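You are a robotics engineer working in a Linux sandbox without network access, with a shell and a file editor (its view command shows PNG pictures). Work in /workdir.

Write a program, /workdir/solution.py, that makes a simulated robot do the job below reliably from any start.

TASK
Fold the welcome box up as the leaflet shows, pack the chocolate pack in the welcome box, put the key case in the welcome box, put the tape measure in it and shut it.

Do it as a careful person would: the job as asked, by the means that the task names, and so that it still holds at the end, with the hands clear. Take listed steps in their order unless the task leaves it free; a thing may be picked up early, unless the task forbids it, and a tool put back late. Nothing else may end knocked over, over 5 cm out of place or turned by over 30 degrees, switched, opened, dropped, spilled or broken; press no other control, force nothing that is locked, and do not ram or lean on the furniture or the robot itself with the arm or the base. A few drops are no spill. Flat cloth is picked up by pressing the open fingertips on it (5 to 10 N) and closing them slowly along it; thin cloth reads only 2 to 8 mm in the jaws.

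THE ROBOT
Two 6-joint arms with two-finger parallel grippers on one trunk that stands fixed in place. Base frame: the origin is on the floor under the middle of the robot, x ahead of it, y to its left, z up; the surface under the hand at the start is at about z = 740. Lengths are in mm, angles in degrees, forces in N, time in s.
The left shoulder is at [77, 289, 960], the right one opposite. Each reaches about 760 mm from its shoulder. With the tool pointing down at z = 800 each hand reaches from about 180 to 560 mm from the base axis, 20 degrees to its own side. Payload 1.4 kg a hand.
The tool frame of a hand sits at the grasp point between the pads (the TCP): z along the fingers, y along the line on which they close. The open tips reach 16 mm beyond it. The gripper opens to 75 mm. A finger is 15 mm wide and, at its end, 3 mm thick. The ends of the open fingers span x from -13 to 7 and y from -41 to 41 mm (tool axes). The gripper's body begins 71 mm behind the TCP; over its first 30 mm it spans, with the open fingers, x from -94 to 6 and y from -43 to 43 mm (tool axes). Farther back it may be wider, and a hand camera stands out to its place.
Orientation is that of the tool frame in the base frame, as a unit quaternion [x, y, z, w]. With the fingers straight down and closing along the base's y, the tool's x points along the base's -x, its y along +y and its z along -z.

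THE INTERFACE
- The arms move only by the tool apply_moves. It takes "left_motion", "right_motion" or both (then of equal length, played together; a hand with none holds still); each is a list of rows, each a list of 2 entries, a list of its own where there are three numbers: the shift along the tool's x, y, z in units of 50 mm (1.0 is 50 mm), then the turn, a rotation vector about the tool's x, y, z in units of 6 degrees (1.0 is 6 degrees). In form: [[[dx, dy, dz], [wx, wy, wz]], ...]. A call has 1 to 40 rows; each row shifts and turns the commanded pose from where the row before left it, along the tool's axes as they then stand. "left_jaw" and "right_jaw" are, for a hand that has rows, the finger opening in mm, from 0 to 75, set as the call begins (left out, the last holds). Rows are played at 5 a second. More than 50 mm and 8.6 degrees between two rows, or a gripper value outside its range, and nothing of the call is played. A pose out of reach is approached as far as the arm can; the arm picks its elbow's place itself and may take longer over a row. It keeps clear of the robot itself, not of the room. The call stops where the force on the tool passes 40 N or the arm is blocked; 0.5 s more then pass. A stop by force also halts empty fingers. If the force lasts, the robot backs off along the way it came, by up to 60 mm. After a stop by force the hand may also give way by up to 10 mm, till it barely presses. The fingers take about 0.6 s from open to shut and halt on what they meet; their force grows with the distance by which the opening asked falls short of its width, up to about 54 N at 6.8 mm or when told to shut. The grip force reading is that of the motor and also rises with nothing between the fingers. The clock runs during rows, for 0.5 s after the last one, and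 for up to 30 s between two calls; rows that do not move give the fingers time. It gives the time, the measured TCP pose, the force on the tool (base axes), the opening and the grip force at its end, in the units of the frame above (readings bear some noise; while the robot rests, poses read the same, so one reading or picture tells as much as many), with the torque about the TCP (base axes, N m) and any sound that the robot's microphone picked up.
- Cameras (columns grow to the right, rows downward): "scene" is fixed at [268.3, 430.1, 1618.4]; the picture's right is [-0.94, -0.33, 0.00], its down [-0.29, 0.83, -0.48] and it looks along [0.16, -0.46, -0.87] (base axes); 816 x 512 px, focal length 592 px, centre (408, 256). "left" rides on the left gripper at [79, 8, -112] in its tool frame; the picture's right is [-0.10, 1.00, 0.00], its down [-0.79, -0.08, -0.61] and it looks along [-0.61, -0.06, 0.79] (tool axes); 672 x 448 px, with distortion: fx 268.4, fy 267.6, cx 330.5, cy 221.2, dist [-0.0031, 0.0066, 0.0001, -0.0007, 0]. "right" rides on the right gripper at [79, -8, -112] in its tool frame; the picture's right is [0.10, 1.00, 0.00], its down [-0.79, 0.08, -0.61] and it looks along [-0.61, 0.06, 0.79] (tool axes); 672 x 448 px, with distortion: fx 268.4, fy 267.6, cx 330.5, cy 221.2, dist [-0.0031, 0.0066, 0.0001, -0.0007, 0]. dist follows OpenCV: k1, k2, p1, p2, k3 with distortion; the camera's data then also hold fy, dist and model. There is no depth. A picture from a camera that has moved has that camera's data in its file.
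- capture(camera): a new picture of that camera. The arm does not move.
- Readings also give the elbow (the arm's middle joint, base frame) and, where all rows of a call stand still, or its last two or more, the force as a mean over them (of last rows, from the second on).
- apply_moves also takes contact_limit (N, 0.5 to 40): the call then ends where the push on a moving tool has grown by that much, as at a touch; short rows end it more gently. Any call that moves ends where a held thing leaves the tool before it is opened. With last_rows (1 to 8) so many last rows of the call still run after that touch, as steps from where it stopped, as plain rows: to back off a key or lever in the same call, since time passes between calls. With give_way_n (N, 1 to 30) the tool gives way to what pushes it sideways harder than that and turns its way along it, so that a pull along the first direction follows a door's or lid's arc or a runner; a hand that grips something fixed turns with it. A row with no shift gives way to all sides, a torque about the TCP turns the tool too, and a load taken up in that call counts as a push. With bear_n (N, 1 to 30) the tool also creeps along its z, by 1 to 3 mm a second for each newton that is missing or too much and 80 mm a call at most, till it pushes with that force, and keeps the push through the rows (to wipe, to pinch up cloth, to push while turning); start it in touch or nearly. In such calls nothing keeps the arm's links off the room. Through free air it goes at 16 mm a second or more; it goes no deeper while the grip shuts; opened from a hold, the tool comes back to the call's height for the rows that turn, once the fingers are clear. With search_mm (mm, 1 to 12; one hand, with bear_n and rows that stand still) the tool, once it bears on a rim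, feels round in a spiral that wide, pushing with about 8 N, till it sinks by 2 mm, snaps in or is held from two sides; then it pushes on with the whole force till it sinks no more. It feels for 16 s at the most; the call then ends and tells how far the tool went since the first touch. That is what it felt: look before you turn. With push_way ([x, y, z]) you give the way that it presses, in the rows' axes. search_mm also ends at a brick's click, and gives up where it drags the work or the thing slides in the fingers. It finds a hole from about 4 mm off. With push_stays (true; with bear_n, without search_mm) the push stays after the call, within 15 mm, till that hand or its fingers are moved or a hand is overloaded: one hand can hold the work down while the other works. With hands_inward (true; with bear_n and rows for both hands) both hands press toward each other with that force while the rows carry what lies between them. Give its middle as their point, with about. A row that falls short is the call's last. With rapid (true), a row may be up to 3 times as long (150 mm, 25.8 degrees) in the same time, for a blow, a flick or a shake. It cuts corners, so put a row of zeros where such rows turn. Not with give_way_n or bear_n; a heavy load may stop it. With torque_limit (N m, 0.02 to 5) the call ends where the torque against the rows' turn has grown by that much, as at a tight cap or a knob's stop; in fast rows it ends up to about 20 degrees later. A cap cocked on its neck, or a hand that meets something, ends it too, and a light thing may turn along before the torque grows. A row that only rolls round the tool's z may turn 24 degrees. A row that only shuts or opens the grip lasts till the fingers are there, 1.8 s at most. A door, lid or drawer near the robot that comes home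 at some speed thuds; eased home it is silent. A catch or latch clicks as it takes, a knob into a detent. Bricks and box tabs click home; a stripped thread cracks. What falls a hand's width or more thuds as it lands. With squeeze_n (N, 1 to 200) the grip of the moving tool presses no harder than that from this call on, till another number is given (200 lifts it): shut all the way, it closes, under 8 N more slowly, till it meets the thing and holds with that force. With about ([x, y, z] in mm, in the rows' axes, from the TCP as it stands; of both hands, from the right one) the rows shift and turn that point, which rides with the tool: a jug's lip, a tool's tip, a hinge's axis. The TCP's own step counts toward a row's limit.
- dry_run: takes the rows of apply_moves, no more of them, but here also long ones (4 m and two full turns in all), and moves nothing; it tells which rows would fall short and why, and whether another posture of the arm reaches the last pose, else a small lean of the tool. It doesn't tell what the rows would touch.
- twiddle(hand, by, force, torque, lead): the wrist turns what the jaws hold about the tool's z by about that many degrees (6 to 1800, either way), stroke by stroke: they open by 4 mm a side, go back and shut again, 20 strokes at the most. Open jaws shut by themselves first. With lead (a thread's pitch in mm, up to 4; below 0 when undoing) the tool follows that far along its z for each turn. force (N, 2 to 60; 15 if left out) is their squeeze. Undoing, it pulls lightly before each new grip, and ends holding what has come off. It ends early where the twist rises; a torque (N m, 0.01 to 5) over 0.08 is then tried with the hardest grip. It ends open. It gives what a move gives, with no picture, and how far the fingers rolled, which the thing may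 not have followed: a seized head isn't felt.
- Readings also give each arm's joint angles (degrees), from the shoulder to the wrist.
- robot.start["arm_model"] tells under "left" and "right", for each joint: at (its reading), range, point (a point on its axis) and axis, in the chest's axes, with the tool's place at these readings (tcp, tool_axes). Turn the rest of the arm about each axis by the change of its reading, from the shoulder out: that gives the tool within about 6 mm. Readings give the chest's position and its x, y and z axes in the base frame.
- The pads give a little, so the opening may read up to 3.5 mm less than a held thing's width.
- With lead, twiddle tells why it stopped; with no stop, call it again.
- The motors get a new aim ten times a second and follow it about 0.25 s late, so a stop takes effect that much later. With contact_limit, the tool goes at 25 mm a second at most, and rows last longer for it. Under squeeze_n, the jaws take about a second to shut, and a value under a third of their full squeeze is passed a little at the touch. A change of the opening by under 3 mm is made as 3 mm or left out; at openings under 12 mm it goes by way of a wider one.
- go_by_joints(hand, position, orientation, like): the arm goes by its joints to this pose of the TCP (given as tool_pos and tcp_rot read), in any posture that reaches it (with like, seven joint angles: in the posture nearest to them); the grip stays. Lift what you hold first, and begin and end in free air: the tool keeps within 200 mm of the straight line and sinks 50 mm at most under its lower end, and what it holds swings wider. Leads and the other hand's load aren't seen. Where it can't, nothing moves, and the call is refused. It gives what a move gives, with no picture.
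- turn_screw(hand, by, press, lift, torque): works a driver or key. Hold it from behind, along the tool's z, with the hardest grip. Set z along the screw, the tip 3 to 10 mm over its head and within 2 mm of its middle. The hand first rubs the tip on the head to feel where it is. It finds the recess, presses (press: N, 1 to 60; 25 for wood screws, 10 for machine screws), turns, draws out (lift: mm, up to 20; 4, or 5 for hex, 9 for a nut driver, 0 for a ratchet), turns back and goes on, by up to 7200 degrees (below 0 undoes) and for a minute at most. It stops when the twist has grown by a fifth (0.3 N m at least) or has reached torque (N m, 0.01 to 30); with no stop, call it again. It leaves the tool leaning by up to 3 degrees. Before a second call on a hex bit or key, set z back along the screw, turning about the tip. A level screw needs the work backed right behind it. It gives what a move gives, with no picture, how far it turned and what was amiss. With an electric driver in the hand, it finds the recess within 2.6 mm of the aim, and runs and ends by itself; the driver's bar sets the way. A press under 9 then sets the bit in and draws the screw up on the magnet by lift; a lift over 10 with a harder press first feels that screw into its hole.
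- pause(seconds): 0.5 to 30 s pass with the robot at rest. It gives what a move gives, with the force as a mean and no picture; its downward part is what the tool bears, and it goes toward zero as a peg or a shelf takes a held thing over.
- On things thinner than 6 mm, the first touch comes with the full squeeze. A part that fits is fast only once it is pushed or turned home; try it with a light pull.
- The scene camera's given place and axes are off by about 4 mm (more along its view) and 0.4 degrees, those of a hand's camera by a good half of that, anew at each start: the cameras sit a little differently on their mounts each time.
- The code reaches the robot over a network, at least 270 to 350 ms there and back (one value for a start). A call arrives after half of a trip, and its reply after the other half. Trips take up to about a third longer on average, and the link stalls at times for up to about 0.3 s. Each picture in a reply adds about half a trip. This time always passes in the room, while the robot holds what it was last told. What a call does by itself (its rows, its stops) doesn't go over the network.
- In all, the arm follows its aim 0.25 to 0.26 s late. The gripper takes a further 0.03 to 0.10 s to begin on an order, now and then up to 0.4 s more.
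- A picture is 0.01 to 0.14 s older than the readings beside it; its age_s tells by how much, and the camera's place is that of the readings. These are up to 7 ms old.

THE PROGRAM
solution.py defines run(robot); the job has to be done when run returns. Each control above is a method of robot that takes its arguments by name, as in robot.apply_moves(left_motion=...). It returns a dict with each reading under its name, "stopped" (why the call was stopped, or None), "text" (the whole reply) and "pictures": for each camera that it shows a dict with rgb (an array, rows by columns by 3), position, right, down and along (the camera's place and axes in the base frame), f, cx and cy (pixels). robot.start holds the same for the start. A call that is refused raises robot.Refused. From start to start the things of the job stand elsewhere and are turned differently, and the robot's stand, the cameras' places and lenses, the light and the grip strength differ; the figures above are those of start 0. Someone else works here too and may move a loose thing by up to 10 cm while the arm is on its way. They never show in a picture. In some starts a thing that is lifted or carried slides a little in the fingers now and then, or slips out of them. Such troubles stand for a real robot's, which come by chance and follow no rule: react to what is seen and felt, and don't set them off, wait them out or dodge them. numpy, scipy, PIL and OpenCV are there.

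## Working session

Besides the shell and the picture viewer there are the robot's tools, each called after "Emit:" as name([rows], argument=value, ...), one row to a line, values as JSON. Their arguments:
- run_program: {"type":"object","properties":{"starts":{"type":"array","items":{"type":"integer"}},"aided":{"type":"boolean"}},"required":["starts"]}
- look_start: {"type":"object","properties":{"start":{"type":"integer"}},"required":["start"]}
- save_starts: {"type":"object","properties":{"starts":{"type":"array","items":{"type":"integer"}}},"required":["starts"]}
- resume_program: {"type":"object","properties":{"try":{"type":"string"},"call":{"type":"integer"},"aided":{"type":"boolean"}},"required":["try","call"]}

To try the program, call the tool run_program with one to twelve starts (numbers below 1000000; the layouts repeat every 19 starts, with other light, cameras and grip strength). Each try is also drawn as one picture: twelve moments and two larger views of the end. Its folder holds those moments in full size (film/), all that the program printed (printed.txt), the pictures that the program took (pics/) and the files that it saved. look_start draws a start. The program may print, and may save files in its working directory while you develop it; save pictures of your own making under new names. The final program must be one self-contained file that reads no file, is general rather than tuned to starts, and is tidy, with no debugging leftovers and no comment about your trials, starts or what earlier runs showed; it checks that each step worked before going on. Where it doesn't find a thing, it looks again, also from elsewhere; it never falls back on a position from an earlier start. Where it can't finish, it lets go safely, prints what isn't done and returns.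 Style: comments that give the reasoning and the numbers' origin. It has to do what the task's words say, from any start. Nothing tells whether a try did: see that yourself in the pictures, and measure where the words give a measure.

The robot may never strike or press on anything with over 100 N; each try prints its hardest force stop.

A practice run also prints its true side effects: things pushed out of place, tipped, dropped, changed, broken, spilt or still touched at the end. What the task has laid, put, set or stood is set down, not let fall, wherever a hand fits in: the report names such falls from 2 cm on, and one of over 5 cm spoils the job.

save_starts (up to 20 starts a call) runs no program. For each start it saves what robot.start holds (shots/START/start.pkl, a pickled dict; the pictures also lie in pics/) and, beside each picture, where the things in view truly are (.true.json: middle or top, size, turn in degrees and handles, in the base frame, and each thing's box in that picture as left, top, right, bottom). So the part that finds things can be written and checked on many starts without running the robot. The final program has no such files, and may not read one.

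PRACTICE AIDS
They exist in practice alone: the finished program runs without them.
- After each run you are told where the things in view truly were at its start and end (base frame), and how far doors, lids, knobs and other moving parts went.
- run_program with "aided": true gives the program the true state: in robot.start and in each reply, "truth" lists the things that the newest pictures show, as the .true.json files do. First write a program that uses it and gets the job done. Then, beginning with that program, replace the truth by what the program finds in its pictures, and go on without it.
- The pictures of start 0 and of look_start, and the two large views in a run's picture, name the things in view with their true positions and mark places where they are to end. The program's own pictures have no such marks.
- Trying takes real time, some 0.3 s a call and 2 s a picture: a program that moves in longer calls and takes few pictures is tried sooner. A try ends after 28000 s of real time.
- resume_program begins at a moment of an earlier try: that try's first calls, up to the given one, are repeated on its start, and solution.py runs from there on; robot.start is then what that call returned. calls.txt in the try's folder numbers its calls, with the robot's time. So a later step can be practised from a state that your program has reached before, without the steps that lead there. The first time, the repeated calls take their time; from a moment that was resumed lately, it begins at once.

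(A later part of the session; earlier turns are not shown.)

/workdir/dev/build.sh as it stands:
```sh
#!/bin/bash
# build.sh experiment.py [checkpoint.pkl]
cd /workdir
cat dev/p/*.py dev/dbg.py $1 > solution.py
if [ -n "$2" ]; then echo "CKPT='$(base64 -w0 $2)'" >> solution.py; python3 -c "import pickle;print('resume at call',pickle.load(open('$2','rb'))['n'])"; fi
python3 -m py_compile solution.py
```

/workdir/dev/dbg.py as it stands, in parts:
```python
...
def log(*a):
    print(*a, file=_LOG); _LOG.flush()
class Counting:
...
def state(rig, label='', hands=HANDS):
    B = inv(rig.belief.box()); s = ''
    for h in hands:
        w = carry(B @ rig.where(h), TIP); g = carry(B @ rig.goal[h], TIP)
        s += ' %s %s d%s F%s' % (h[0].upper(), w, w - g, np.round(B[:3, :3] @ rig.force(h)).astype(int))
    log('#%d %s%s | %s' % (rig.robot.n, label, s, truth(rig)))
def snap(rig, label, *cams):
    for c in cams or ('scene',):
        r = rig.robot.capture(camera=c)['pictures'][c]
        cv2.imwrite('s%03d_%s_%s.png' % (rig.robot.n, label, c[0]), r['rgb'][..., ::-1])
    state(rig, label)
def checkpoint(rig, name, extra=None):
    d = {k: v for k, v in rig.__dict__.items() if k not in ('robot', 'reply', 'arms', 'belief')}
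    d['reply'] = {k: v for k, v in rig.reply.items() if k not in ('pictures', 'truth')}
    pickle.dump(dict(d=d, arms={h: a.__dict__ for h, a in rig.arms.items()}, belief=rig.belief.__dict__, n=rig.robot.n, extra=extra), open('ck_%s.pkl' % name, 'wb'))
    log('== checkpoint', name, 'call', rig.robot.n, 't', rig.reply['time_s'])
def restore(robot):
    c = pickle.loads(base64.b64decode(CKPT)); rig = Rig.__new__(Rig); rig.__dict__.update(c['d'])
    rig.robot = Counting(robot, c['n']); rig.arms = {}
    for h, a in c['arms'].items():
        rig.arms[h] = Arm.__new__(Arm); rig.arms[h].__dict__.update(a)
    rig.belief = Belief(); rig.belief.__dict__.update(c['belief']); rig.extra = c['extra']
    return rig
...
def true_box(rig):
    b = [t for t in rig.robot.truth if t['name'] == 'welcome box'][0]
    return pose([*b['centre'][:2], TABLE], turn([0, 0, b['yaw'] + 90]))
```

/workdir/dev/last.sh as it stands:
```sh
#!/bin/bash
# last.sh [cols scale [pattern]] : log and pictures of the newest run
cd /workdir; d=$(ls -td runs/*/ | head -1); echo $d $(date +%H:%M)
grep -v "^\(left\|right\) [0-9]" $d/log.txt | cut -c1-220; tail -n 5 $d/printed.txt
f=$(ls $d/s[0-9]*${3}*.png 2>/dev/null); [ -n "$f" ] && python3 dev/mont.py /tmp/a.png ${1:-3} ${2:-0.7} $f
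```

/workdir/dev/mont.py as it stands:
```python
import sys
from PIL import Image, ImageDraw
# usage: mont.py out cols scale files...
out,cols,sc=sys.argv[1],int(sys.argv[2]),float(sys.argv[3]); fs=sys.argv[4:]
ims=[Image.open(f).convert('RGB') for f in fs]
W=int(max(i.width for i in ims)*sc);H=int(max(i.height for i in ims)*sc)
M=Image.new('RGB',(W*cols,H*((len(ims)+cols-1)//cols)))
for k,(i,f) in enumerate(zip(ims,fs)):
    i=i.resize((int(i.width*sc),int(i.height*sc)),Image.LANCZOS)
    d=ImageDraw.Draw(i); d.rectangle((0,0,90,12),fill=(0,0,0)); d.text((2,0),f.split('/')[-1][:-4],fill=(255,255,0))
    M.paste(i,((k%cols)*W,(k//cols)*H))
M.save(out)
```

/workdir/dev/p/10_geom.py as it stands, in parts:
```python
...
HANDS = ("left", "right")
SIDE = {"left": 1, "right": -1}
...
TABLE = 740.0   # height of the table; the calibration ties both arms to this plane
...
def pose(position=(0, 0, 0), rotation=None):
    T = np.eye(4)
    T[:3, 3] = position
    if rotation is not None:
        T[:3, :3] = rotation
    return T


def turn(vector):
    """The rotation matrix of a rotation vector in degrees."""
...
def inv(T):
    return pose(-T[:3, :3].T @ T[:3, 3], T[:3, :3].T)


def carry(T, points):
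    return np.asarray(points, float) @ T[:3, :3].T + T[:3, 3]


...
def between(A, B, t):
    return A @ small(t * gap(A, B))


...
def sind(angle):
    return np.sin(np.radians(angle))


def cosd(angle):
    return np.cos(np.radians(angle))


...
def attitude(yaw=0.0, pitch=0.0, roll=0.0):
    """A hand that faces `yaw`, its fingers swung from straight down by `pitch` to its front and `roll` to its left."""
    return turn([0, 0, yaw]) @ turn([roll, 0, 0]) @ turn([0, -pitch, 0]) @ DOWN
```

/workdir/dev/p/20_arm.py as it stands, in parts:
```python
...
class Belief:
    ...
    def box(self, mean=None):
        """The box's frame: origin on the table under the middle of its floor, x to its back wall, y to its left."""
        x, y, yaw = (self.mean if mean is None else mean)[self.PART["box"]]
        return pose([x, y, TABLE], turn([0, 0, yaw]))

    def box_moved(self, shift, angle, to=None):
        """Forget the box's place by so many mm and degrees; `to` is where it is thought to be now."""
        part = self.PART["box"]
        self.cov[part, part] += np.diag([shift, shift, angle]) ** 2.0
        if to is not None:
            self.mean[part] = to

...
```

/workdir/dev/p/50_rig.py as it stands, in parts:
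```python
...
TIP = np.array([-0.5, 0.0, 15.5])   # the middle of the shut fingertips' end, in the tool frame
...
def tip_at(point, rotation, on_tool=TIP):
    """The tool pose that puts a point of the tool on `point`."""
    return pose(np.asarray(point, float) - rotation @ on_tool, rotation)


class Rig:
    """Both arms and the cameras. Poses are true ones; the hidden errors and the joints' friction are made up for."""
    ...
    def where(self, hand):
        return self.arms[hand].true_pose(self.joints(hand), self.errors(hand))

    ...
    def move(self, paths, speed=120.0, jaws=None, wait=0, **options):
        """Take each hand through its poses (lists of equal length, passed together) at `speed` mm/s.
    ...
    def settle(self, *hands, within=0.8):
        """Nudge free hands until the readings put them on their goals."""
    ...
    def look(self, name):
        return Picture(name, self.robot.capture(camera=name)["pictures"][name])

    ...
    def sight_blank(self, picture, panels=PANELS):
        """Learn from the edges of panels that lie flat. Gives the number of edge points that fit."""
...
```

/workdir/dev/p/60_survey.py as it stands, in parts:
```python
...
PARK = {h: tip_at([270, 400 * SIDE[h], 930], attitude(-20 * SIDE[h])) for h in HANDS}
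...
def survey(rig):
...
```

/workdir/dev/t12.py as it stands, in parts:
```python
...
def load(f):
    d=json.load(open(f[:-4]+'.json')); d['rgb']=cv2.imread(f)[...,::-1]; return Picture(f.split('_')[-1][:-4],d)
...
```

Emit:
resume_program(try="006_start6", call=38, aided=true)

```text
start 6: the program crashed; ended at 227 s after 38 calls; force stops 0; side effects: none; picture: runs/013_start6/film.png
truly, at the start (base frame, mm): welcome box middle [368.0, -5.0, 741.0], turned -96.0 degrees; chocolate pack middle [411.0, -416.0, 748.0], turned -123.0 degrees; welcome box inside top [372.0, -6.0, 743.0], turned -96.0 degrees; key case middle [436.0, 300.0, 748.0], turned 118.0 degrees; tape measure middle [299.0, 187.0, 748.0], turned -18.0 degrees; welcome box right outer wall middle [353.0, -142.0, 741.0], turned to -0.0 degrees (shut 90.0, open 0.0); welcome box right front ear middle [263.0, -121.0, 741.0], turned to -0.0 degrees (shut 90.0, open 0.0); welcome box left front ear middle [290.0, 130.0, 741.0], turned to -0.0 degrees (shut 90.0, open 0.0); welcome box right wall top middle [349.0, -180.0, 741.0], turned to 0.0 degrees (shut 90.0, open 0.0); welcome box left outer wall middle [383.0, 132.0, 741.0], turned to -0.0 degrees (shut 90.0, open 0.0); welcome box front wall middle [276.0, 5.0, 741.0], turned to 0.0 degrees (shut 90.0, open 0.0); welcome box left wall top middle [387.0, 170.0, 741.0], turned to 0.0 degrees (shut 90.0, open 0.0); welcome box right inner wall middle [345.0, -217.0, 741.0], turned to 0.0 degrees (shut 90.0, open 0.0); welcome box left inner wall middle [391.0, 207.0, 741.0], turned to 0.0 degrees (shut 90.0, open 0.0); welcome box right back ear middle [446.0, -141.0, 741.0], turned to 0.0 degrees (shut 90.0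, open 0.0); welcome box back wall middle [461.0, -15.0, 741.0], turned to -0.0 degrees (shut 90.0, open 0.0)
truly, at the end (base frame, mm): welcome box middle [368.0, -5.0, 742.0], turned -96.0 degrees; chocolate pack middle [411.0, -416.0, 748.0], turned -123.0 degrees; welcome box inside top [372.0, -6.0, 743.0], turned -96.0 degrees; key case middle [436.0, 300.0, 748.0], turned 118.0 degrees; tape measure middle [299.0, 187.0, 748.0], turned -18.0 degrees; welcome box left wall top middle [387.0, 170.0, 742.0], turned to 8.5 degrees (shut 90.0, open 0.0); welcome box left outer wall middle [383.0, 132.0, 742.0], turned to -0.0 degrees (shut 90.0, open 0.0); welcome box left inner wall middle [391.0, 206.0, 747.0], turned to -1.6 degrees (shut 90.0, open 0.0); welcome box left front ear middle [290.0, 130.0, 742.0], turned to 0.0 degrees (shut 90.0, open 0.0); welcome box left back ear middle [474.0, 110.0, 742.0], turned to 0.0 degrees (shut 90.0, open 0.0); welcome box front wall middle [276.0, 5.0, 742.0], turned to 0.0 degrees (shut 90.0, open 0.0); welcome box back wall middle [461.0, -15.0, 742.0], turned to -0.0 degrees (shut 90.0, open 0.0); welcome box left lid wing middle [566.0, 92.0, 742.0], turned to 0.0 degrees (shut 90.0, open 0.0); welcome box lid middle [553.0, -25.0, 742.0], turned to 0.0 degrees (shut 90.0, open 0.0); welcome box right inner wall middle [345.0, -217.0, 742.0], turned to -0.0 degrees (shut 90.0, open 0.0); welcome box right outer wall middle [353.0, -142.0, 742.0], turned to 0.0 degrees (shut 90.0, open 0.0)
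truly, parts that move: welcome box right outer wall turns from 90 (shut) to 0 (open) degrees: -0 at the start, -0 to -0 on the way, 0 at the end; welcome box right front ear turns from 90 (shut) to 0 (open) degrees: -0 at the start, -0 to -0 on the way, 0 at the end; welcome box left front ear turns from 90 (shut) to 0 (open) degrees: -0 at the start, -0 to -0 on the way, 0 at the end; welcome box right wall top turns from 90 (shut) to 0 (open) degrees: 0 at the start, 0 to 0 on the way, -0 at the end; welcome box left outer wall turns from 90 (shut) to 0 (open) degrees: -0 at the start, -0 to -0 on the way, -0 at the end; welcome box front wall turns from 90 (shut) to 0 (open) degrees: 0 at the start, 0 to 0 on the way, 0 at the end; welcome box left wall top turns from 90 (shut) to 0 (open) degrees: 0 at the start, 0 to 9.7 on the way, 8.5 at the end; welcome box right inner wall turns from 90 (shut) to 0 (open) degrees: 0 at the start, 0 to 0 on the way, -0 at the end
Traceback (most recent call last):
  File "solution.py", line 717, in run
    rig.move({'left':[grip(a,40) for a in np.linspace(now,top,8)[1:]]},100); state(rig,'top%d'%top,['left'])
    ~~~~~~~~^^^^^^^^^^^^^^^^^^^^^^^^^^^^^^^^^^^^^^^^^^^^^^^^^^^^^^^^^^^^^^^
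  File "solution.py", line 535, in move
    raise GiveUp(f"the {hand} hand cannot reach {np.round(T[:3, 3])} (joints {np.round(q)})")
<run_path>.GiveUp: the left hand cannot reach [381. 126. 778.] (joints [ 40.  71.  54.  88. 126.  45.])
```

```bash
cd /workdir; dev/last.sh 3 0.7 | sed 's/ R \[.*|/ |/'
```

```text
runs/013_start6/ 20:28
#40 hold L [-141.3  391.1  193.6] d[-0.1  0.5  3.6] F[1 0 0] |  box [368.0, -5.0, 741.0] -6.0 tilt 0
#46 push L [  0.5 212.2   0.4] d[ 0.5 24.5 -1.2] F[-1  6  2] | Li=1 box [368.0, -5.0, 741.0] -6.0 tilt 0
#47 a45 L [  1.4 159.   95.7] d[1.4 1.4 0.4] F[-1  1  0] | Lt=10 Li=-2 box [368.0, -5.0, 741.0] -6.0 tilt 0
#48 rel L [ -0.3 227.7 103.8] d[-0.3 -1.5  0.4] F[ 0 -1  0] | Lt=10 Li=-2 box [368.0, -5.0, 741.0] -6.0 tilt 0
#50 set L [ -0.1 228.2 104.1] d[-0.1 -1.   0.7] F[1 0 0] | Lt=10 Li=-2 box [368.0, -5.0, 741.0] -6.0 tilt 0
== checkpoint set call 50 t 97.6
#52 pinch L [ -2.4 199.5  27.9] d[-2.4 -1.3 -1.7] F[-1  0  0] | Lt=8 Li=-2 box [368.0, -5.0, 742.0] -6.0 tilt 0
#53 top60 L [ -0.8 192.9  34.9] d[-0.8  0.4 -1.1] F[2 0 0] | Lt=8 Li=-2 box [368.0, -5.0, 742.0] -6.0 tilt 0
#54 back45 L [  0.7 200.4  28.6] d[ 0.7 -0.4 -1.1] F[-2 -2  0] | Lt=8 Li=-2 box [368.0, -5.0, 742.0] -6.0 tilt 0
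#55 rel L [  2.8 244.3  74.3] d[2.8 1.1 2.2] F[-2 -1  0] | Lt=8 Li=-2 box [368.0, -5.0, 742.0] -6.0 tilt 0
#56 pause L [  3.1 244.6  74.6] d[3.1 1.4 2.5] F[ 0  0 -1] | Lt=8 Li=-2 box [368.0, -5.0, 742.0] -6.0 tilt 0
#58 pinch L [ -0.9 201.8  28.6] d[-0.9  1.  -1.1] F[-1  1  1] | Lt=8 Li=-2 box [368.0, -5.0, 742.0] -6.0 tilt 0
#59 top90 L [  1.  173.   40.1] d[ 1.   0.5 -1.3] F[-2  1  0] | Lt=8 Li=-2 box [368.0, -5.0, 742.0] -6.0 tilt 0
#60 back65 L [ -1.5 188.9  36.6] d[-1.5 -0.5 -1.1] F[-1  0  1] | Lt=8 Li=-2 box [368.0, -5.0, 742.0] -6.0 tilt 0
#61 rel L [ -0.4 214.4  92.7] d[-0.4 -0.4  0.6] F[-1  0 -1] | Lt=8 Li=-2 box [368.0, -5.0, 742.0] -6.0 tilt 0
#62 pause L [  0.5 214.5  93.1] d[ 0.5 -0.3  1. ] F[ 0 -1  0] | Lt=8 Li=-2 box [368.0, -5.0, 742.0] -6.0 tilt 0
#64 pinch L [ -1.9 189.7  34. ] d[-1.9  0.3 -3.7] F[0 0 0] | Lt=8 Li=-2 box [368.0, -5.0, 742.0] -6.0 tilt 0
#65 top110 L [  1.  160.1  38.9] d[ 1.   1.3 -0.1] F[-1  1  1] | Lt=8 Li=-2 box [368.0, -5.0, 742.0] -6.0 tilt 0
#66 back85 L [ -1.9 176.5  40.4] d[-1.9  0.5 -0.8] F[0 0 0] | Lt=8 Li=-2 box [368.0, -5.0, 742.0] -6.0 tilt 0
#67 rel L [ -1.  180.5 100.2] d[-1.  -0.8 -0.8] F[ 1  0 -1] | Lt=8 Li=-2 box [368.0, -5.0, 742.0] -6.0 tilt 0
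#68 pause L [ -0.1 180.7 100.6] d[-0.1 -0.5 -0.4] F[0 0 0] | Lt=8 Li=-2 box [368.0, -5.0, 742.0] -6.0 tilt 0
#70 pinch L [ -1.7 177.2  38.4] d[-1.7  1.2 -2.9] F[0 0 0] | Lt=8 Li=-2 box [368.0, -5.0, 742.0] -6.0 tilt 0
#71 top130 L [  1.1 147.   32.1] d[1.1 0.2 0.1] F[-1  1  0] | Lt=8 Li=-2 box [368.0, -5.0, 742.0] -6.0 tilt 0
#72 back105 L [ -0.5 162.8  39.1] d[-0.5  0.7 -1. ] F[1 0 0] | Lt=8 Li=-2 box [368.0, -5.0, 742.0] -6.0 tilt 0
#73 rel L [ -0.4 146.1  97.8] d[-0.4 -0.5 -0.2] F[ 1  0 -1] | Lt=8 Li=-2 box [368.0, -5.0, 742.0] -6.0 tilt 0
#74 pause L [  0.2 145.3  98.5] d[ 0.2 -1.3  0.5] F[ 0  1 -1] | Lt=8 Li=-2 box [368.0, -5.0, 742.0] -6.0 tilt 0
#76 pinch L [ -1.6 164.4  37.3] d[-1.6  2.3 -2.7] F[-1 -2  0] | Lt=8 Li=-2 box [368.0, -5.0, 742.0] -6.0 tilt 0
    rig.move({'left':[grip(a,40) for a in np.linspace(now,top,8)[1:]]},100); state(rig,'top%d'%top,['left'])
    ~~~~~~~~^^^^^^^^^^^^^^^^^^^^^^^^^^^^^^^^^^^^^^^^^^^^^^^^^^^^^^^^^^^^^^^
  File "solution.py", line 535, in move
    raise GiveUp(f"the {hand} hand cannot reach {np.round(T[:3, 3])} (joints {np.round(q)})")
<run_path>.GiveUp: the left hand cannot reach [381. 126. 778.] (joints [ 40.  71.  54.  88. 126.  45.])
```

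```bash
cd /workdir; cat > dev/e6.py <<'E'
def run(robot):
    rig=restore(robot)
    B=rig.belief.box()
    def at(v,z,roll,on,u=-20): return B@tip_at([u,v,z],attitude(0,0,roll),on)
    def grip(a,r): return at(172.5+r*cosd(a),1.4+r*sind(a),a-90,TIP)
    jaw=40
    corner=np.array([-0.5,jaw/2+3,15.5]); 
    rig.move({'left':[at(258,60,-50,corner),at(256,8,-50,corner)]},150,jaws={'left':jaw}); rig.settle('left')
    rig.move({'left':[at(254,0,-50,corner),at(230,0,-50,corner)]},40); state(rig,'under',['left'])
    rig.move({'left':[at(222,15,-50,corner)]},40); snap(rig,'up','left')
    rig.move({'left':grip(40,55)},20,jaws={'left':0},wait=3); snap(rig,'pinch','left')
    now=40
    for top in (60,90,110,130):
        if top>60:
            rig.move({'left':[grip(now,100),grip(now,40)]},100,jaws={'left':50})
            rig.move({},jaws={'left':0},wait=5); state(rig,'pinch',['left'])
        r=55 if top==60 else 40
        rig.move({'left':[grip(a,r) for a in np.linspace(now,top,8)[1:]]},100); state(rig,'top%d'%top,['left'])
        now=max(40,top-25)
        rig.move({'left':[grip(a,r) for a in np.linspace(top,now,4)[1:]]},100); state(rig,'back%d'%now,['left'])
        rig.move({'left':[grip(now,r),grip(now,100)]},100,jaws={'left':50}); state(rig,'rel',['left'])
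        rig.reply=rig.robot.pause(seconds=20); state(rig,'pause',['left'])
    snap(rig,'end','scene','left')
    checkpoint(rig,'end')
E
dev/build.sh dev/e6.py runs/013_start6/ck_set.pkl
```

```text
resume at call 50
```

Emit:
resume_program(try="013_start6", call=50, aided=true)

```text
start 6: the program ran to its end; ended at 234 s after 33 calls; force stops 0; side effects: none; picture: runs/014_start6/film.png
truly, at the start (base frame, mm): welcome box middle [368.0, -5.0, 741.0], turned -96.0 degrees; chocolate pack middle [411.0, -416.0, 748.0], turned -123.0 degrees; welcome box inside top [372.0, -6.0, 743.0], turned -96.0 degrees; key case middle [436.0, 300.0, 748.0], turned 118.0 degrees; tape measure middle [299.0, 187.0, 748.0], turned -18.0 degrees; welcome box right outer wall middle [353.0, -142.0, 741.0], turned to -0.0 degrees (shut 90.0, open 0.0); welcome box right front ear middle [263.0, -121.0, 741.0], turned to -0.0 degrees (shut 90.0, open 0.0); welcome box left front ear middle [290.0, 130.0, 741.0], turned to -0.0 degrees (shut 90.0, open 0.0); welcome box right wall top middle [349.0, -180.0, 741.0], turned to 0.0 degrees (shut 90.0, open 0.0); welcome box left outer wall middle [383.0, 132.0, 741.0], turned to -0.0 degrees (shut 90.0, open 0.0); welcome box front wall middle [276.0, 5.0, 741.0], turned to 0.0 degrees (shut 90.0, open 0.0); welcome box left wall top middle [387.0, 170.0, 741.0], turned to 0.0 degrees (shut 90.0, open 0.0); welcome box right inner wall middle [345.0, -217.0, 741.0], turned to 0.0 degrees (shut 90.0, open 0.0); welcome box left inner wall middle [391.0, 207.0, 741.0], turned to 0.0 degrees (shut 90.0, open 0.0); welcome box right back ear middle [446.0, -141.0, 741.0], turned to 0.0 degrees (shut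 90.0, open 0.0); welcome box back wall middle [461.0, -15.0, 741.0], turned to -0.0 degrees (shut 90.0, open 0.0)
truly, at the end (base frame, mm): welcome box middle [365.0, -5.0, 742.0], turned -96.0 degrees; chocolate pack middle [411.0, -416.0, 748.0], turned -123.0 degrees; welcome box inside top [368.0, -6.0, 743.0], turned -96.0 degrees; key case middle [436.0, 300.0, 748.0], turned 118.0 degrees; tape measure middle [299.0, 195.0, 748.0], turned -13.0 degrees; welcome box left inner wall middle [385.0, 182.0, 777.0], turned to 54.0 degrees (shut 90.0, open 0.0); welcome box left outer wall middle [380.0, 132.0, 742.0], turned to 0.7 degrees (shut 90.0, open 0.0); welcome box left wall top middle [384.0, 169.0, 744.0], turned to 18.0 degrees (shut 90.0, open 0.0); welcome box left front ear middle [287.0, 130.0, 742.0], turned to 0.7 degrees (shut 90.0, open 0.0); welcome box left back ear middle [470.0, 110.0, 742.0], turned to 0.3 degrees (shut 90.0, open 0.0); welcome box front wall middle [272.0, 5.0, 742.0], turned to 0.9 degrees (shut 90.0, open 0.0); welcome box back wall middle [458.0, -16.0, 742.0], turned to -0.2 degrees (shut 90.0, open 0.0); welcome box left lid wing middle [562.0, 91.0, 742.0], turned to 0.1 degrees (shut 90.0, open 0.0); welcome box lid middle [549.0, -26.0, 741.0], turned to 0.1 degrees (shut 90.0, open 0.0); welcome box right inner wall middle [341.0, -217.0, 742.0], turned to 0.1 degrees (shut 90.0, open 0.0); welcome box right front ear middle [259.0, -121.0, 742.0], turned to 0.3 degrees (shut 90.0, open 0.0)
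truly, parts that move: welcome box right outer wall turns from 90 (shut) to 0 (open) degrees: -0 at the start, -0 to 0.1 on the way, -0 at the end; welcome box right front ear turns from 90 (shut) to 0 (open) degrees: -0 at the start, -0 to 0.3 on the way, 0.3 at the end; welcome box left front ear turns from 90 (shut) to 0 (open) degrees: -0 at the start, -0 to 0.8 on the way, 0.7 at the end; welcome box right wall top turns from 90 (shut) to 0 (open) degrees: 0 at the start, 0 to 0.1 on the way, 0.1 at the end; welcome box left outer wall turns from 90 (shut) to 0 (open) degrees: -0 at the start, -1.4 to 3 on the way, 0.7 at the end; welcome box front wall turns from 90 (shut) to 0 (open) degrees: 0 at the start, 0 to 1 on the way, 0.9 at the end; welcome box left wall top turns from 90 (shut) to 0 (open) degrees: 0 at the start, 0 to 37.8 on the way, 18 at the end; welcome box right inner wall turns from 90 (shut) to 0 (open) degrees: 0 at the start, 0 to 0.1 on the way, 0.1 at the end
```

```bash
cd /workdir; dev/last.sh 2 0.6 | sed 's/ R \[.*|/ |/'
```

```text
runs/014_start6/ 20:32
#55 under L [-20.5 217.7  17.4] d[-0.5  2.5 -0.2] F[1 0 0] | Lt=10 Li=-1 box [369.0, -10.0, 742.0] -6.0 tilt 0
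#57 up L [-21.6 209.8  31.6] d[-1.6  2.6 -1. ] F[0 1 0] | Lo=3 Lt=13 Li=1 box [369.0, -15.0, 742.0] -5.0 tilt 0
#59 pinch L [-18.9 212.6  42.5] d[ 1.1 -2.   5.7] F[ 0 -1  1] | Lfe=1 Lo=3 Lt=25 Li=10 box [372.0, -16.0, 742.0] -5.0 tilt 0
#60 top60 L [-20.4 197.   52.2] d[-0.4 -3.   3.2] F[2 0 2] | Lfe=1 Lt=37 Li=21 box [372.0, -15.0, 742.0] -5.0 tilt 0
#61 back40 L [-19.8 210.4  40.1] d[ 0.2 -4.2  3.3] F[-2  0  1] | Lfe=1 Lo=1 Lt=25 Li=13 box [372.0, -16.0, 742.0] -5.0 tilt 0
#62 rel L [-19.5 248.3  66.1] d[ 0.5 -0.8  0.4] F[ 0  0 -1] | Lfe=1 Lt=15 Li=7 box [372.0, -17.0, 742.0] -5.0 tilt 0
#63 pause L [-19.1 248.8  66.5] d[ 0.9 -0.3  0.8] F[-1  0  0] | Lfe=1 Lt=15 Li=7 box [372.0, -17.0, 742.0] -5.0 tilt 0
#65 pinch L [-21.2 199.5  30.6] d[-1.2 -3.6  3.5] F[1 1 3] | Lfe=1 Lt=23 Li=14 box [372.0, -19.0, 742.0] -5.0 tilt 0
#66 top90 L [-20.4 165.8  49. ] d[-0.4 -6.7  7.6] F[0 1 4] | Lfe=1 Lt=38 Li=50 box [371.0, -19.0, 742.0] -5.0 tilt 0
#67 back65 L [-20.2 185.4  43.4] d[-0.2 -4.   5.8] F[0 0 2] | Lfe=1 Lt=25 Li=38 box [370.0, -19.0, 742.0] -6.0 tilt 0
#68 rel L [-20.4 214.8  91.6] d[-0.4  0.  -0.4] F[ 1  0 -1] | Lfe=1 Lo=1 Lt=18 Li=23 box [370.0, -22.0, 742.0] -6.0 tilt 0
#69 pause L [-19.3 215.2  91.7] d[ 0.7  0.5 -0.3] F[0 1 0] | Lfe=1 Lo=1 Lt=18 Li=23 box [370.0, -22.0, 742.0] -6.0 tilt 0
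#71 pinch L [-21.1 183.1  41.9] d[-1.1 -6.3  4.3] F[0 0 4] | Lfe=1 Lt=24 Li=38 box [371.0, -22.0, 742.0] -5.0 tilt 0
#72 top110 L [-19.9 151.8  47. ] d[ 0.1 -7.   8. ] F[0 0 2] | F=1 Lfe=1 Lt=33 Li=74 box [369.0, -18.0, 742.0] -6.0 tilt 1
#73 back85 L [-19.  172.5  47.3] d[ 1.  -3.5  6. ] F[2 0 3] | F=1 B=-1 Lfe=1 Lt=23 Li=61 box [369.0, -17.0, 742.0] -6.0 tilt 1
#74 rel L [-20.7 178.6 101.6] d[-0.7 -2.6  0.6] F[-1  0  0] | F=1 Lfe=1 Lo=1 Lt=18 Li=37 box [368.0, -20.0, 742.0] -6.0 tilt 0
#75 pause L [-19.7 178.9 102.3] d[ 0.3 -2.3  1.3] F[0 0 0] | F=1 Lfe=1 Lo=1 Lt=18 Li=37 box [368.0, -20.0, 742.0] -6.0 tilt 0
#77 pinch L [-18.9 155.4  56.2] d[  1.1 -20.6  14.9] F[ 0 -2  9] | F=1 Lfe=1 Lo=-1 Lt=10 Li=66 box [368.0, -45.0, 742.0] -5.0 tilt 0
#78 top130 L [-17.5 149.   47. ] d[ 2.5  2.2 14.9] F[-2  1  3] | F=1 Lfe=1 Lt=25 Li=106 box [367.0, 2.0, 742.0] -7.0 tilt 0
#79 back105 L [-17.3 168.5  56.3] d[ 2.7  6.3 16.3] F[ 2 -1  8] | F=1 Lfe=1 Lt=14 Li=94 box [365.0, 3.0, 742.0] -8.0 tilt 0
#80 rel L [-18.4 149.   98.1] d[1.6 2.4 0.1] F[-1  0 -1] | F=1 Lfe=1 Lo=1 Lt=18 Li=54 box [365.0, -5.0, 742.0] -6.0 tilt 0
#81 pause L [-17.7 148.4  98.8] d[2.3 1.8 0.8] F[-1  0 -1] | F=1 Lfe=1 Lo=1 Lt=18 Li=54 box [365.0, -5.0, 742.0] -6.0 tilt 0
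#83 end L [-17.7 148.4  98.8] d[2.3 1.8 0.8] F[-1  0 -1] | F=1 Lfe=1 Lo=1 Lt=18 Li=54 box [365.0, -5.0, 742.0] -6.0 tilt 0
== checkpoint end call 83 t 233.2
```

```bash
cd /workdir; cat > dev/e6.py <<'E'
def run(robot):
    rig=restore(robot)
    B=true_box(rig)
    Rr=attitude(40,0,25); 
    rig.move({'left':B@tip_at([0,260,110],attitude(0,0,-15))},150,jaws={'left':0})
    rig.move({'right':B@tip_at([0,-20,30],Rr)},150)
    rig.move({'right':B@tip_at([0,-20,-22],Rr)},60,jaws={'right':0}); state(rig,'hold')
    R=attitude(0,0,-15)
    def arc(a,r=58): return B@tip_at([0,177+r*cosd(a)+4*sind(a),4+r*sind(a)-5*cosd(a)],R)
    rig.move({'left':[B@tip_at([0,230,55],R),arc(70)]},100)
    for top,hold in ((125,0),(125,0),(125,25),(145,0),(160,0),(175,0),(190,0)):
        rig.move({'left':[arc(a) for a in np.linspace(70,top,10)[1:]]},100); state(rig,'top%d'%top,['left'])
        if hold: rig.reply=rig.robot.pause(seconds=hold); state(rig,'held',['left'])
        if top==190: snap(rig,'top','left')
        rig.move({'left':[arc(a) for a in np.linspace(top,60,10)[1:]]},100); state(rig,'   back',['left'])
    snap(rig,'end','scene','left')
E
dev/build.sh dev/e6.py runs/014_start6/ck_end.pkl
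```

```text
resume at call 83
```

Emit:
resume_program(try="014_start6", call=83, aided=true)

```text
start 6: the program ran to its end; ended at 310 s after 22 calls; force stops 0; side effects: welcome box is still touched; picture: runs/015_start6/film.png
truly, at the start (base frame, mm): welcome box middle [368.0, -5.0, 741.0], turned -96.0 degrees; chocolate pack middle [411.0, -416.0, 748.0], turned -123.0 degrees; welcome box inside top [372.0, -6.0, 743.0], turned -96.0 degrees; key case middle [436.0, 300.0, 748.0], turned 118.0 degrees; tape measure middle [299.0, 187.0, 748.0], turned -18.0 degrees; welcome box right outer wall middle [353.0, -142.0, 741.0], turned to -0.0 degrees (shut 90.0, open 0.0); welcome box right front ear middle [263.0, -121.0, 741.0], turned to -0.0 degrees (shut 90.0, open 0.0); welcome box left front ear middle [290.0, 130.0, 741.0], turned to -0.0 degrees (shut 90.0, open 0.0); welcome box right wall top middle [349.0, -180.0, 741.0], turned to 0.0 degrees (shut 90.0, open 0.0); welcome box left outer wall middle [383.0, 132.0, 741.0], turned to -0.0 degrees (shut 90.0, open 0.0); welcome box front wall middle [276.0, 5.0, 741.0], turned to 0.0 degrees (shut 90.0, open 0.0); welcome box left wall top middle [387.0, 170.0, 741.0], turned to 0.0 degrees (shut 90.0, open 0.0); welcome box right inner wall middle [345.0, -217.0, 741.0], turned to 0.0 degrees (shut 90.0, open 0.0); welcome box left inner wall middle [391.0, 207.0, 741.0], turned to 0.0 degrees (shut 90.0, open 0.0); welcome box right back ear middle [446.0, -141.0, 741.0], turned to 0.0 degrees (shut 90.0, open 0.0); welcome box back wall middle [461.0, -15.0, 741.0], turned to -0.0 degrees (shut 90.0, open 0.0)
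truly, at the end (base frame, mm): welcome box middle [364.0, -5.0, 741.0], turned -96.0 degrees; chocolate pack middle [411.0, -416.0, 748.0], turned -123.0 degrees; welcome box inside top [368.0, -6.0, 743.0], turned -96.0 degrees; key case middle [436.0, 300.0, 748.0], turned 118.0 degrees; tape measure middle [299.0, 195.0, 748.0], turned -13.0 degrees; welcome box left inner wall middle [384.0, 167.0, 778.0], turned to 80.1 degrees (shut 90.0, open 0.0); welcome box left wall top middle [384.0, 169.0, 743.0], turned to 18.3 degrees (shut 90.0, open 0.0); welcome box back wall middle [458.0, -16.0, 741.0], turned to -0.0 degrees (shut 90.0, open 0.0); welcome box left outer wall middle [380.0, 132.0, 742.0], turned to 0.3 degrees (shut 90.0, open 0.0); welcome box front wall middle [272.0, 5.0, 742.0], turned to 0.9 degrees (shut 90.0, open 0.0); welcome box right outer wall middle [349.0, -142.0, 742.0], turned to 0.0 degrees (shut 90.0, open 0.0); welcome box right back ear middle [442.0, -141.0, 742.0], turned to 0.3 degrees (shut 90.0, open 0.0); welcome box right front ear middle [259.0, -121.0, 742.0], turned to 0.3 degrees (shut 90.0, open 0.0); welcome box left front ear middle [287.0, 131.0, 742.0], turned to 0.7 degrees (shut 90.0, open 0.0); welcome box left back ear middle [470.0, 110.0, 742.0], turned to 0.3 degrees (shut 90.0, open 0.0); welcome box right wall top middle [345.0, -180.0, 742.0], turned to 0.1 degrees (shut 90.0, open 0.0)
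truly, parts that move: welcome box right outer wall turns from 90 (shut) to 0 (open) degrees: -0 at the start, -0 to 0.1 on the way, 0 at the end; welcome box right front ear turns from 90 (shut) to 0 (open) degrees: -0 at the start, -0 to 0.3 on the way, 0.3 at the end; welcome box left front ear turns from 90 (shut) to 0 (open) degrees: -0 at the start, -0 to 0.8 on the way, 0.7 at the end; welcome box right wall top turns from 90 (shut) to 0 (open) degrees: 0 at the start, 0 to 0.1 on the way, 0.1 at the end; welcome box left outer wall turns from 90 (shut) to 0 (open) degrees: -0 at the start, -1.4 to 3.7 on the way, 0.3 at the end; welcome box front wall turns from 90 (shut) to 0 (open) degrees: 0 at the start, 0 to 1 on the way, 0.9 at the end; welcome box left wall top turns from 90 (shut) to 0 (open) degrees: 0 at the start, 0 to 37.8 on the way, 18.3 at the end; welcome box right inner wall turns from 90 (shut) to 0 (open) degrees: 0 at the start, 0 to 0.1 on the way, 0.1 at the end
```

```bash
cd /workdir; dev/last.sh 3 0.6 | sed 's/ R \[.*|/ |/'
```

```text
runs/015_start6/ 20:37
#86 hold L [ -3. 259. 110.] d[ 0.7  0.5 -0. ] F[-1 -1  0] | F=1 Lfe=1 Lo=1 Lt=18 Li=54 box [365.0, -5.0, 741.0] -6.0 tilt 0
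#88 top125 L [ -0.3 148.   55.5] d[2.9 2.4 1.1] F[-1  1  1] | F=1 Lfe=1 Lo=4 Lt=28 Li=91 box [365.0, -5.0, 741.0] -6.0 tilt 0
#89    back L [ -5.6 208.9  50. ] d[-2.1  0.9 -1.7] F[0 1 0] | F=1 Lfe=1 Lo=1 Lt=18 Li=54 box [365.0, -5.0, 741.0] -6.0 tilt 0
#90 top125 L [ -0.9 149.   56. ] d[2.2 3.5 1.6] F[0 1 1] | F=1 Lfe=1 Lo=3 Lt=28 Li=90 box [365.0, -5.0, 741.0] -6.0 tilt 0
#91    back L [ -4.6 208.7  48.8] d[-1.1  0.7 -2.9] F[ 0 -1  1] | F=1 Lfe=1 Lo=1 Lt=18 Li=54 box [365.0, -5.0, 741.0] -6.0 tilt 0
#92 top125 L [ -1.3 148.9  54.8] d[1.8 3.4 0.4] F[-2  1  0] | F=1 Lfe=1 Lo=3 Lt=28 Li=91 box [365.0, -5.0, 741.0] -6.0 tilt 0
#93 held L [ -1.3 148.7  54.9] d[1.9 3.1 0.5] F[0 1 0] | F=1 Lfe=1 Lo=3 Lt=28 Li=91 box [364.0, -5.0, 741.0] -6.0 tilt 0
#94    back L [ -5.1 208.5  48.8] d[-1.6  0.5 -2.9] F[0 0 0] | F=1 Lfe=1 Lo=1 Lt=18 Li=54 box [364.0, -5.0, 741.0] -6.0 tilt 0
#95 top145 L [ -1.1 133.6  41.6] d[1.9 3.3 0.2] F[0 1 1] | F=1 Lfe=1 Lo=2 Lt=32 Li=108 box [364.0, -5.0, 741.0] -6.0 tilt 0
#96    back L [ -4.5 209.   51.6] d[-1.   1.  -0.1] F[ 0 -1  1] | F=1 Lfe=1 Lo=1 Lt=18 Li=57 box [364.0, -5.0, 741.0] -6.0 tilt 0
#97 top160 L [ -0.9 126.   29.6] d[2.1 3.6 1.1] F[0 2 1] | F=1 Lfe=1 Lo=1 Lt=33 Li=122 box [364.0, -5.0, 741.0] -6.0 tilt 0
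#98    back L [ -4.9 209.7  49.5] d[-1.5  1.7 -2.2] F[-2  0  0] | F=1 Lfe=1 Lo=1 Lt=18 Li=63 box [364.0, -5.0, 741.0] -6.0 tilt 0
#99 top175 L [  0.1 121.6  14.7] d[3.1 3.5 0.6] F[-1  0  2] | F=1 Lfe=1 Lt=32 Li=138 box [364.0, -5.0, 741.0] -6.0 tilt 0
#100    back L [ -4.4 207.   50.1] d[-0.9 -0.9 -1.6] F[0 0 1] | F=1 Lfe=1 Lt=18 Li=71 box [364.0, -5.0, 741.0] -6.0 tilt 0
#101 top190 L [ -0.5 119.4   4.8] d[2.5 1.7 6. ] F[1 2 6] | F=1 Lfe=1 Lt=31 Li=149 box [364.0, -5.0, 741.0] -6.0 tilt 0
#102 top L [ -0.5 119.4   4.8] d[2.5 1.7 6. ] F[1 2 6] | F=1 Lfe=1 Lt=31 Li=149 box [364.0, -5.0, 741.0] -6.0 tilt 0
#103    back L [ -3.8 208.4  50.2] d[-0.4  0.5 -1.5] F[-1  0  0] | F=1 Lfe=1 Lt=18 Li=80 box [364.0, -5.0, 741.0] -6.0 tilt 0
#105 end L [ -3.8 208.4  50.2] d[-0.4  0.5 -1.5] F[-1  0  0] | F=1 Lfe=1 Lt=18 Li=80 box [364.0, -5.0, 741.0] -6.0 tilt 0
```

```bash
cd /workdir; python3 - <<'E'
import json,glob
for s in range(19):
    d={}
    for f in glob.glob(f'shots/{s}/pics/*.true.json'):
        for t in json.load(open(f))['things']:
            if t['name'] in('welcome box','chocolate pack','key case','tape measure'): d[t['name'][:3]]=(int(t['centre'][0]),int(t['centre'][1]),int(t['yaw']+(90 if t['name'][0]=='w' else 0)))
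    c=json.load(open(f'shots/{s}/pics/000_scene.json'))
    print(s,*[f'{k}{d.get(k)}' for k in('wel','cho','key','tap')],'cam',[int(x) for x in c['position']],int(c['f']))
E
```

```text
0 wel(377, -37, -23) cho(398, -338, -22) key(340, 260, -136) tap(578, 116, 88) cam [268, 430, 1618] 591
1 wel(394, -95, 18) cho(463, -464, -21) key(566, 205, 32) tap(651, 312, -134) cam [325, -827, 1429] 479
2 wel(370, 42, -8) cho(313, -299, 97) key(379, 376, -167) tap(575, 325, -155) cam [85, -1015, 1579] 703
3 wel(471, -100, -22) cho(559, -461, 159) key(399, 314, -151) tap(472, 198, -135) cam [3, -1287, 1933] 703
4 wel(330, 34, 4) cho(320, -344, 159) key(581, 428, -20) tap(587, 266, -149) cam [136, -702, 1478] 518
5 wel(352, 148, -26) cho(512, -251, 112) key(371, 472, -120) tap(569, 359, 15) cam [232, -541, 1539] 543
6 wel(368, -5, -6) cho(411, -416, -123) key(436, 300, 118) tap(299, 187, -18) cam [106, -749, 1429] 597
7 wel(355, -33, -5) cho(352, -375, -70) key(415, 371, -99) tap(477, 241, -164) cam [205, -136, 1823] 491
8 wel(350, -25, 5) cho(347, -386, 97) key(245, 184, 92) tap(275, 328, 81) cam [-274, -1262, 1922] 703
9 wel(336, 64, 7) cho(487, -270, -62) key(304, 372, 146) tap(524, 379, -13) cam [230, -584, 1496] 519
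10 wel(389, 30, 15) cho(333, -318, -169) key(438, 363, 176) tap(390, 494, 154) cam [302, -720, 1447] 502
11 wel(361, 5, 15) cho(364, -328, -135) key(660, 268, 85) tap(501, 394, -122) cam [78, -853, 1761] 703
12 wel(400, -141, 12) cho(462, -485, -167) key(412, 188, 145) tap(579, 219, 158) cam [109, -1081, 1696] 703
13 wel(375, -6, -33) cho(323, -543, -45) key(352, 263, -52) tap(503, 276, -90) cam [125, -356, 1855] 410
14 wel(383, -38, 11) cho(417, -435, -83) key(359, 399, 151) tap(543, 257, 81) cam [239, 515, 1669] 445
15 wel(391, -114, -25) cho(373, -454, -47) key(467, 248, -39) tap(526, 130, 97) cam [278, -773, 1529] 505
16 wel(460, -31, 8) cho(462, -382, 10) key(684, 239, -138) tap(435, 341, -34) cam [136, -1000, 1644] 703
17 wel(402, -53, -27) cho(491, -393, 3) key(288, 214, 101) tap(464, 333, -91) cam [246, -718, 1465] 650
18 wel(370, 1, 27) cho(333, -336, 11) key(310, 341, -13) tap(522, 310, 135) cam [324, -691, 1538] 530
```

```bash
cd /workdir; cat > dev/e7.py <<'E'
def run(robot):
    rig=Rig(Counting(robot)); survey(rig); state(rig,'done'); checkpoint(rig,'cal')
    B=rig.belief.box()
    goal=pose([390,-40,TABLE],turn([0,0,90]))
    R=attitude(-80,0,0)
    def at(B,z): return B@tip_at([20,0,z],R)
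    rig.move({'left':[at(B,60),at(B,10)]},150,jaws={'left':75}); rig.settle('left')
    rig.move({'left':at(B,-9)},40); state(rig,'press',['left'])
    for t in (.1,.3,.6,1):
        rig.move({'left':at(between(B,goal,t),-9)},80); state(rig,'drag',['left'])
    rig.move({'left':[at(goal,40),PARK['left']]},150); snap(rig,'end','scene')
    checkpoint(rig,'drag')
E
dev/build.sh dev/e7.py
```

```text
(no output)
```

Emit:
run_program(starts=[2], aided=true)

```text
start 2: the program ran to its end; ended at 93 s after 49 calls; force stops 0; side effects: none; picture: runs/016_start2/film.png
truly, at the start (base frame, mm): welcome box middle [370.0, 42.0, 741.0], turned -98.0 degrees; chocolate pack middle [313.0, -299.0, 748.0], turned 97.0 degrees; welcome box inside top [373.0, 42.0, 743.0], turned -98.0 degrees; key case middle [379.0, 376.0, 748.0], turned -167.0 degrees; tape measure middle [575.0, 325.0, 748.0], turned -155.0 degrees; welcome box left wall top middle [394.0, 216.0, 741.0], turned to 0.0 degrees (shut 90.0, open 0.0); welcome box left inner wall middle [399.0, 253.0, 741.0], turned to 0.0 degrees (shut 90.0, open 0.0); welcome box left outer wall middle [389.0, 179.0, 741.0], turned to -0.0 degrees (shut 90.0, open 0.0); welcome box left front ear middle [296.0, 180.0, 741.0], turned to -0.0 degrees (shut 90.0, open 0.0); welcome box left back ear middle [478.0, 155.0, 741.0], turned to 0.0 degrees (shut 90.0, open 0.0); welcome box right front ear middle [261.0, -70.0, 741.0], turned to -0.0 degrees (shut 90.0, open 0.0); welcome box right outer wall middle [350.0, -95.0, 741.0], turned to -0.0 degrees (shut 90.0, open 0.0); welcome box right wall top middle [345.0, -132.0, 741.0], turned to 0.0 degrees (shut 90.0, open 0.0); welcome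 box right inner wall middle [340.0, -169.0, 741.0], turned to 0.0 degrees (shut 90.0, open 0.0); welcome box front wall middle [277.0, 55.0, 741.0], turned to 0.0 degrees (shut 90.0, open 0.0); welcome box left lid wing middle [570.0, 133.0, 741.0], turned to 0.0 degrees (shut 90.0, open 0.0)
truly, at the end (base frame, mm): welcome box middle [398.0, -6.0, 742.0], turned -93.0 degrees; chocolate pack middle [314.0, -305.0, 748.0], turned 93.0 degrees; welcome box inside top [402.0, -6.0, 743.0], turned -93.0 degrees; key case middle [379.0, 376.0, 748.0], turned -167.0 degrees; tape measure middle [575.0, 325.0, 748.0], turned -155.0 degrees; welcome box right inner wall middle [386.0, -219.0, 742.0], turned to 0.0 degrees (shut 90.0, open 0.0); welcome box left inner wall middle [409.0, 207.0, 742.0], turned to 0.0 degrees (shut 90.0, open 0.0); welcome box right wall top middle [388.0, -182.0, 742.0], turned to 0.0 degrees (shut 90.0, open 0.0); welcome box right front ear middle [299.0, -127.0, 742.0], turned to 0.0 degrees (shut 90.0, open 0.0); welcome box left wall top middle [407.0, 170.0, 742.0], turned to 0.0 degrees (shut 90.0, open 0.0); welcome box right outer wall middle [390.0, -144.0, 742.0], turned to 0.0 degrees (shut 90.0, open 0.0); welcome box left front ear middle [313.0, 125.0, 742.0], turned to 0.0 degrees (shut 90.0, open 0.0); welcome box left outer wall middle [405.0, 132.0, 742.0], turned to 0.0 degrees (shut 90.0, open 0.0); welcome box right back ear middle [483.0, -137.0, 742.0], turned to 0.0 degrees (shut 90.0, open 0.0); welcome box left back ear middle [497.0, 115.0, 742.0], turned to 0.0 degrees (shut 90.0, open 0.0); welcome box front wall middle [305.0, -1.0, 742.0], turned to 0.0 degrees (shut 90.0, open 0.0)
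truly, parts that move: welcome box left wall top turns from 90 (shut) to 0 (open) degrees: 0 at the start, 0 to 0 on the way, 0 at the end; welcome box left inner wall turns from 90 (shut) to 0 (open) degrees: 0 at the start, 0 to 0 on the way, 0 at the end; welcome box left outer wall turns from 90 (shut) to 0 (open) degrees: -0 at the start, -0 to -0 on the way, 0 at the end; welcome box left front ear turns from 90 (shut) to 0 (open) degrees: -0 at the start, -0 to -0 on the way, 0 at the end; welcome box left back ear turns from 90 (shut) to 0 (open) degrees: 0 at the start, 0 to 0 on the way, 0 at the end; welcome box right front ear turns from 90 (shut) to 0 (open) degrees: -0 at the start, -0 to -0 on the way, 0 at the end; welcome box right outer wall turns from 90 (shut) to 0 (open) degrees: -0 at the start, -0 to -0 on the way, 0 at the end; welcome box right wall top turns from 90 (shut) to 0 (open) degrees: 0 at the start, 0 to 0 on the way, 0 at the end
```

```bash
cd /workdir; dev/last.sh 1 1 | sed 's/ R \[.*|/ |/'
```

```text
runs/016_start2/ 20:43
[370.  40.  -9.] 0.5982952813095772 203 [368.3  35.4  -7.9]
left camera shift [-0.1  1.1  0.1]
right camera shift [ 0.7  2.3 -1.6]
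#38 done L [-152.4  343.2  190.8] d[-3.8 -1.2  0.8] F[ 0 -1 -1] |  box [370.0, 42.0, 741.0] -8.0 tilt 0
== checkpoint cal call 38 t 71.9
#43 press L [18.6  0.7  1.4] d[-1.4  0.7 10.4] F[-1  2  7] |  box [370.0, 42.0, 741.0] -8.0 tilt 0
#44 drag L [19.4 -0.1  1.4] d[-3.6  3.9 10.4] F[-2  1  4] |  box [370.0, 42.0, 741.0] -8.0 tilt 0
#45 drag L [16.9 -1.8  2.4] d[-10.2  10.7  11.4] F[1 1 5] |  box [371.0, 38.0, 741.0] -7.0 tilt 0
#46 drag L [ 16.5 -18.5   2.7] d[-13.1   9.1  11.7] F[-2  3  8] |  box [381.0, 17.0, 741.0] -5.0 tilt 0
#47 drag L [ 18.5 -49.2   3.3] d[-10.8   5.4  12.3] F[-2  1  3] |  box [396.0, -5.0, 741.0] -3.0 tilt 0
#49 end L [-148.9  346.1  190.4] d[-0.2  1.7  0.4] F[ 1 -1 -2] |  box [398.0, -6.0, 742.0] -3.0 tilt 0
== checkpoint drag call 49 t 92.6
```

```bash
cd /workdir; cat > dev/p/70_slide.py <<'E'


# ---------------------------------------------------------------- sliding the blank about

def place_of(B):
    return np.array([B[0, 3], B[1, 3], np.degrees(np.arctan2(B[1, 0], B[0, 0]))])


def box_at(place):
    return pose([place[0], place[1], TABLE], turn([0, 0, place[2]]))


def slide_flat(rig, goal):
    """Slide the flat blank with a fingertip of each hand on it (they grip the card better than the table does)."""
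    start = place_of(rig.belief.box())
    swing = goal[2] - start[2]
    # The tips begin so that the line between them swings evenly about the robot's crosswise direction.
    spots = {h: turn([0, 0, -swing / 2 - start[2]]) @ [0, 100.0 * SIDE[h], 0] for h in HANDS}
    lean = {h: attitude(0, 10, -15 * SIDE[h]) for h in HANDS}

    def hands(place, height, extra=None):
        return {h: tip_at(carry(box_at(place), spots[h] + [0, 0, height]) + (extra[h] if extra else 0), lean[h]) for h in HANDS}

    def through(*stations):
        return {h: [s[h] for s in stations] for h in HANDS}

    rig.move(through(hands(start, 60), hands(start, 10)), 160, jaws=dict.fromkeys(HANDS, 0))
    rig.move(hands(start, -7), 50)
    held = {h: carry(inv(box_at(start)) @ rig.where(h), TIP) for h in HANDS}
    rig.move(through(*[hands(start + t * (goal - start), -7) for t in np.linspace(0, 1, 7)[1:]]), 90)
    # The soft arms trail by a centimetre; lead them by what is missing.
    missing = {h: (carry(box_at(goal), held[h]) - carry(rig.where(h), TIP)) * [1, 1, 0] for h in HANDS}
    rig.move(hands(goal, -7, missing), 60)
    tips = {h: carry(rig.where(h), TIP) for h in HANDS}
    was, now = held["left"] - held["right"], tips["left"] - tips["right"]
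    yaw = np.degrees(np.arctan2(now[1], now[0]) - np.arctan2(was[1], was[0]))
    middle = (tips["left"] + tips["right"] - turn([0, 0, yaw]) @ (held["left"] + held["right"])) / 2
    place = np.array([middle[0], middle[1], yaw])
    rig.move(through(hands(place, -7), hands(place, 50)), 100)
    rig.belief.box_moved(4, 2, place)
E
cat > dev/e7.py <<'E'
def run(robot):
    rig=restore(robot)
    for goal in ([385,0,41],[390,-40,90]):
        slide_flat(rig,np.array(goal,float)); log(rig.belief.mean[-3:]); state(rig,'slid')
    rig.move(dict(PARK),150); snap(rig,'end','scene')
    log(rig.sight_blank(rig.look('scene')),rig.belief.mean[-3:])
    checkpoint(rig,'drag')
E
dev/build.sh dev/e7.py runs/016_start2/ck_cal.pkl
```

```text
resume at call 38
```

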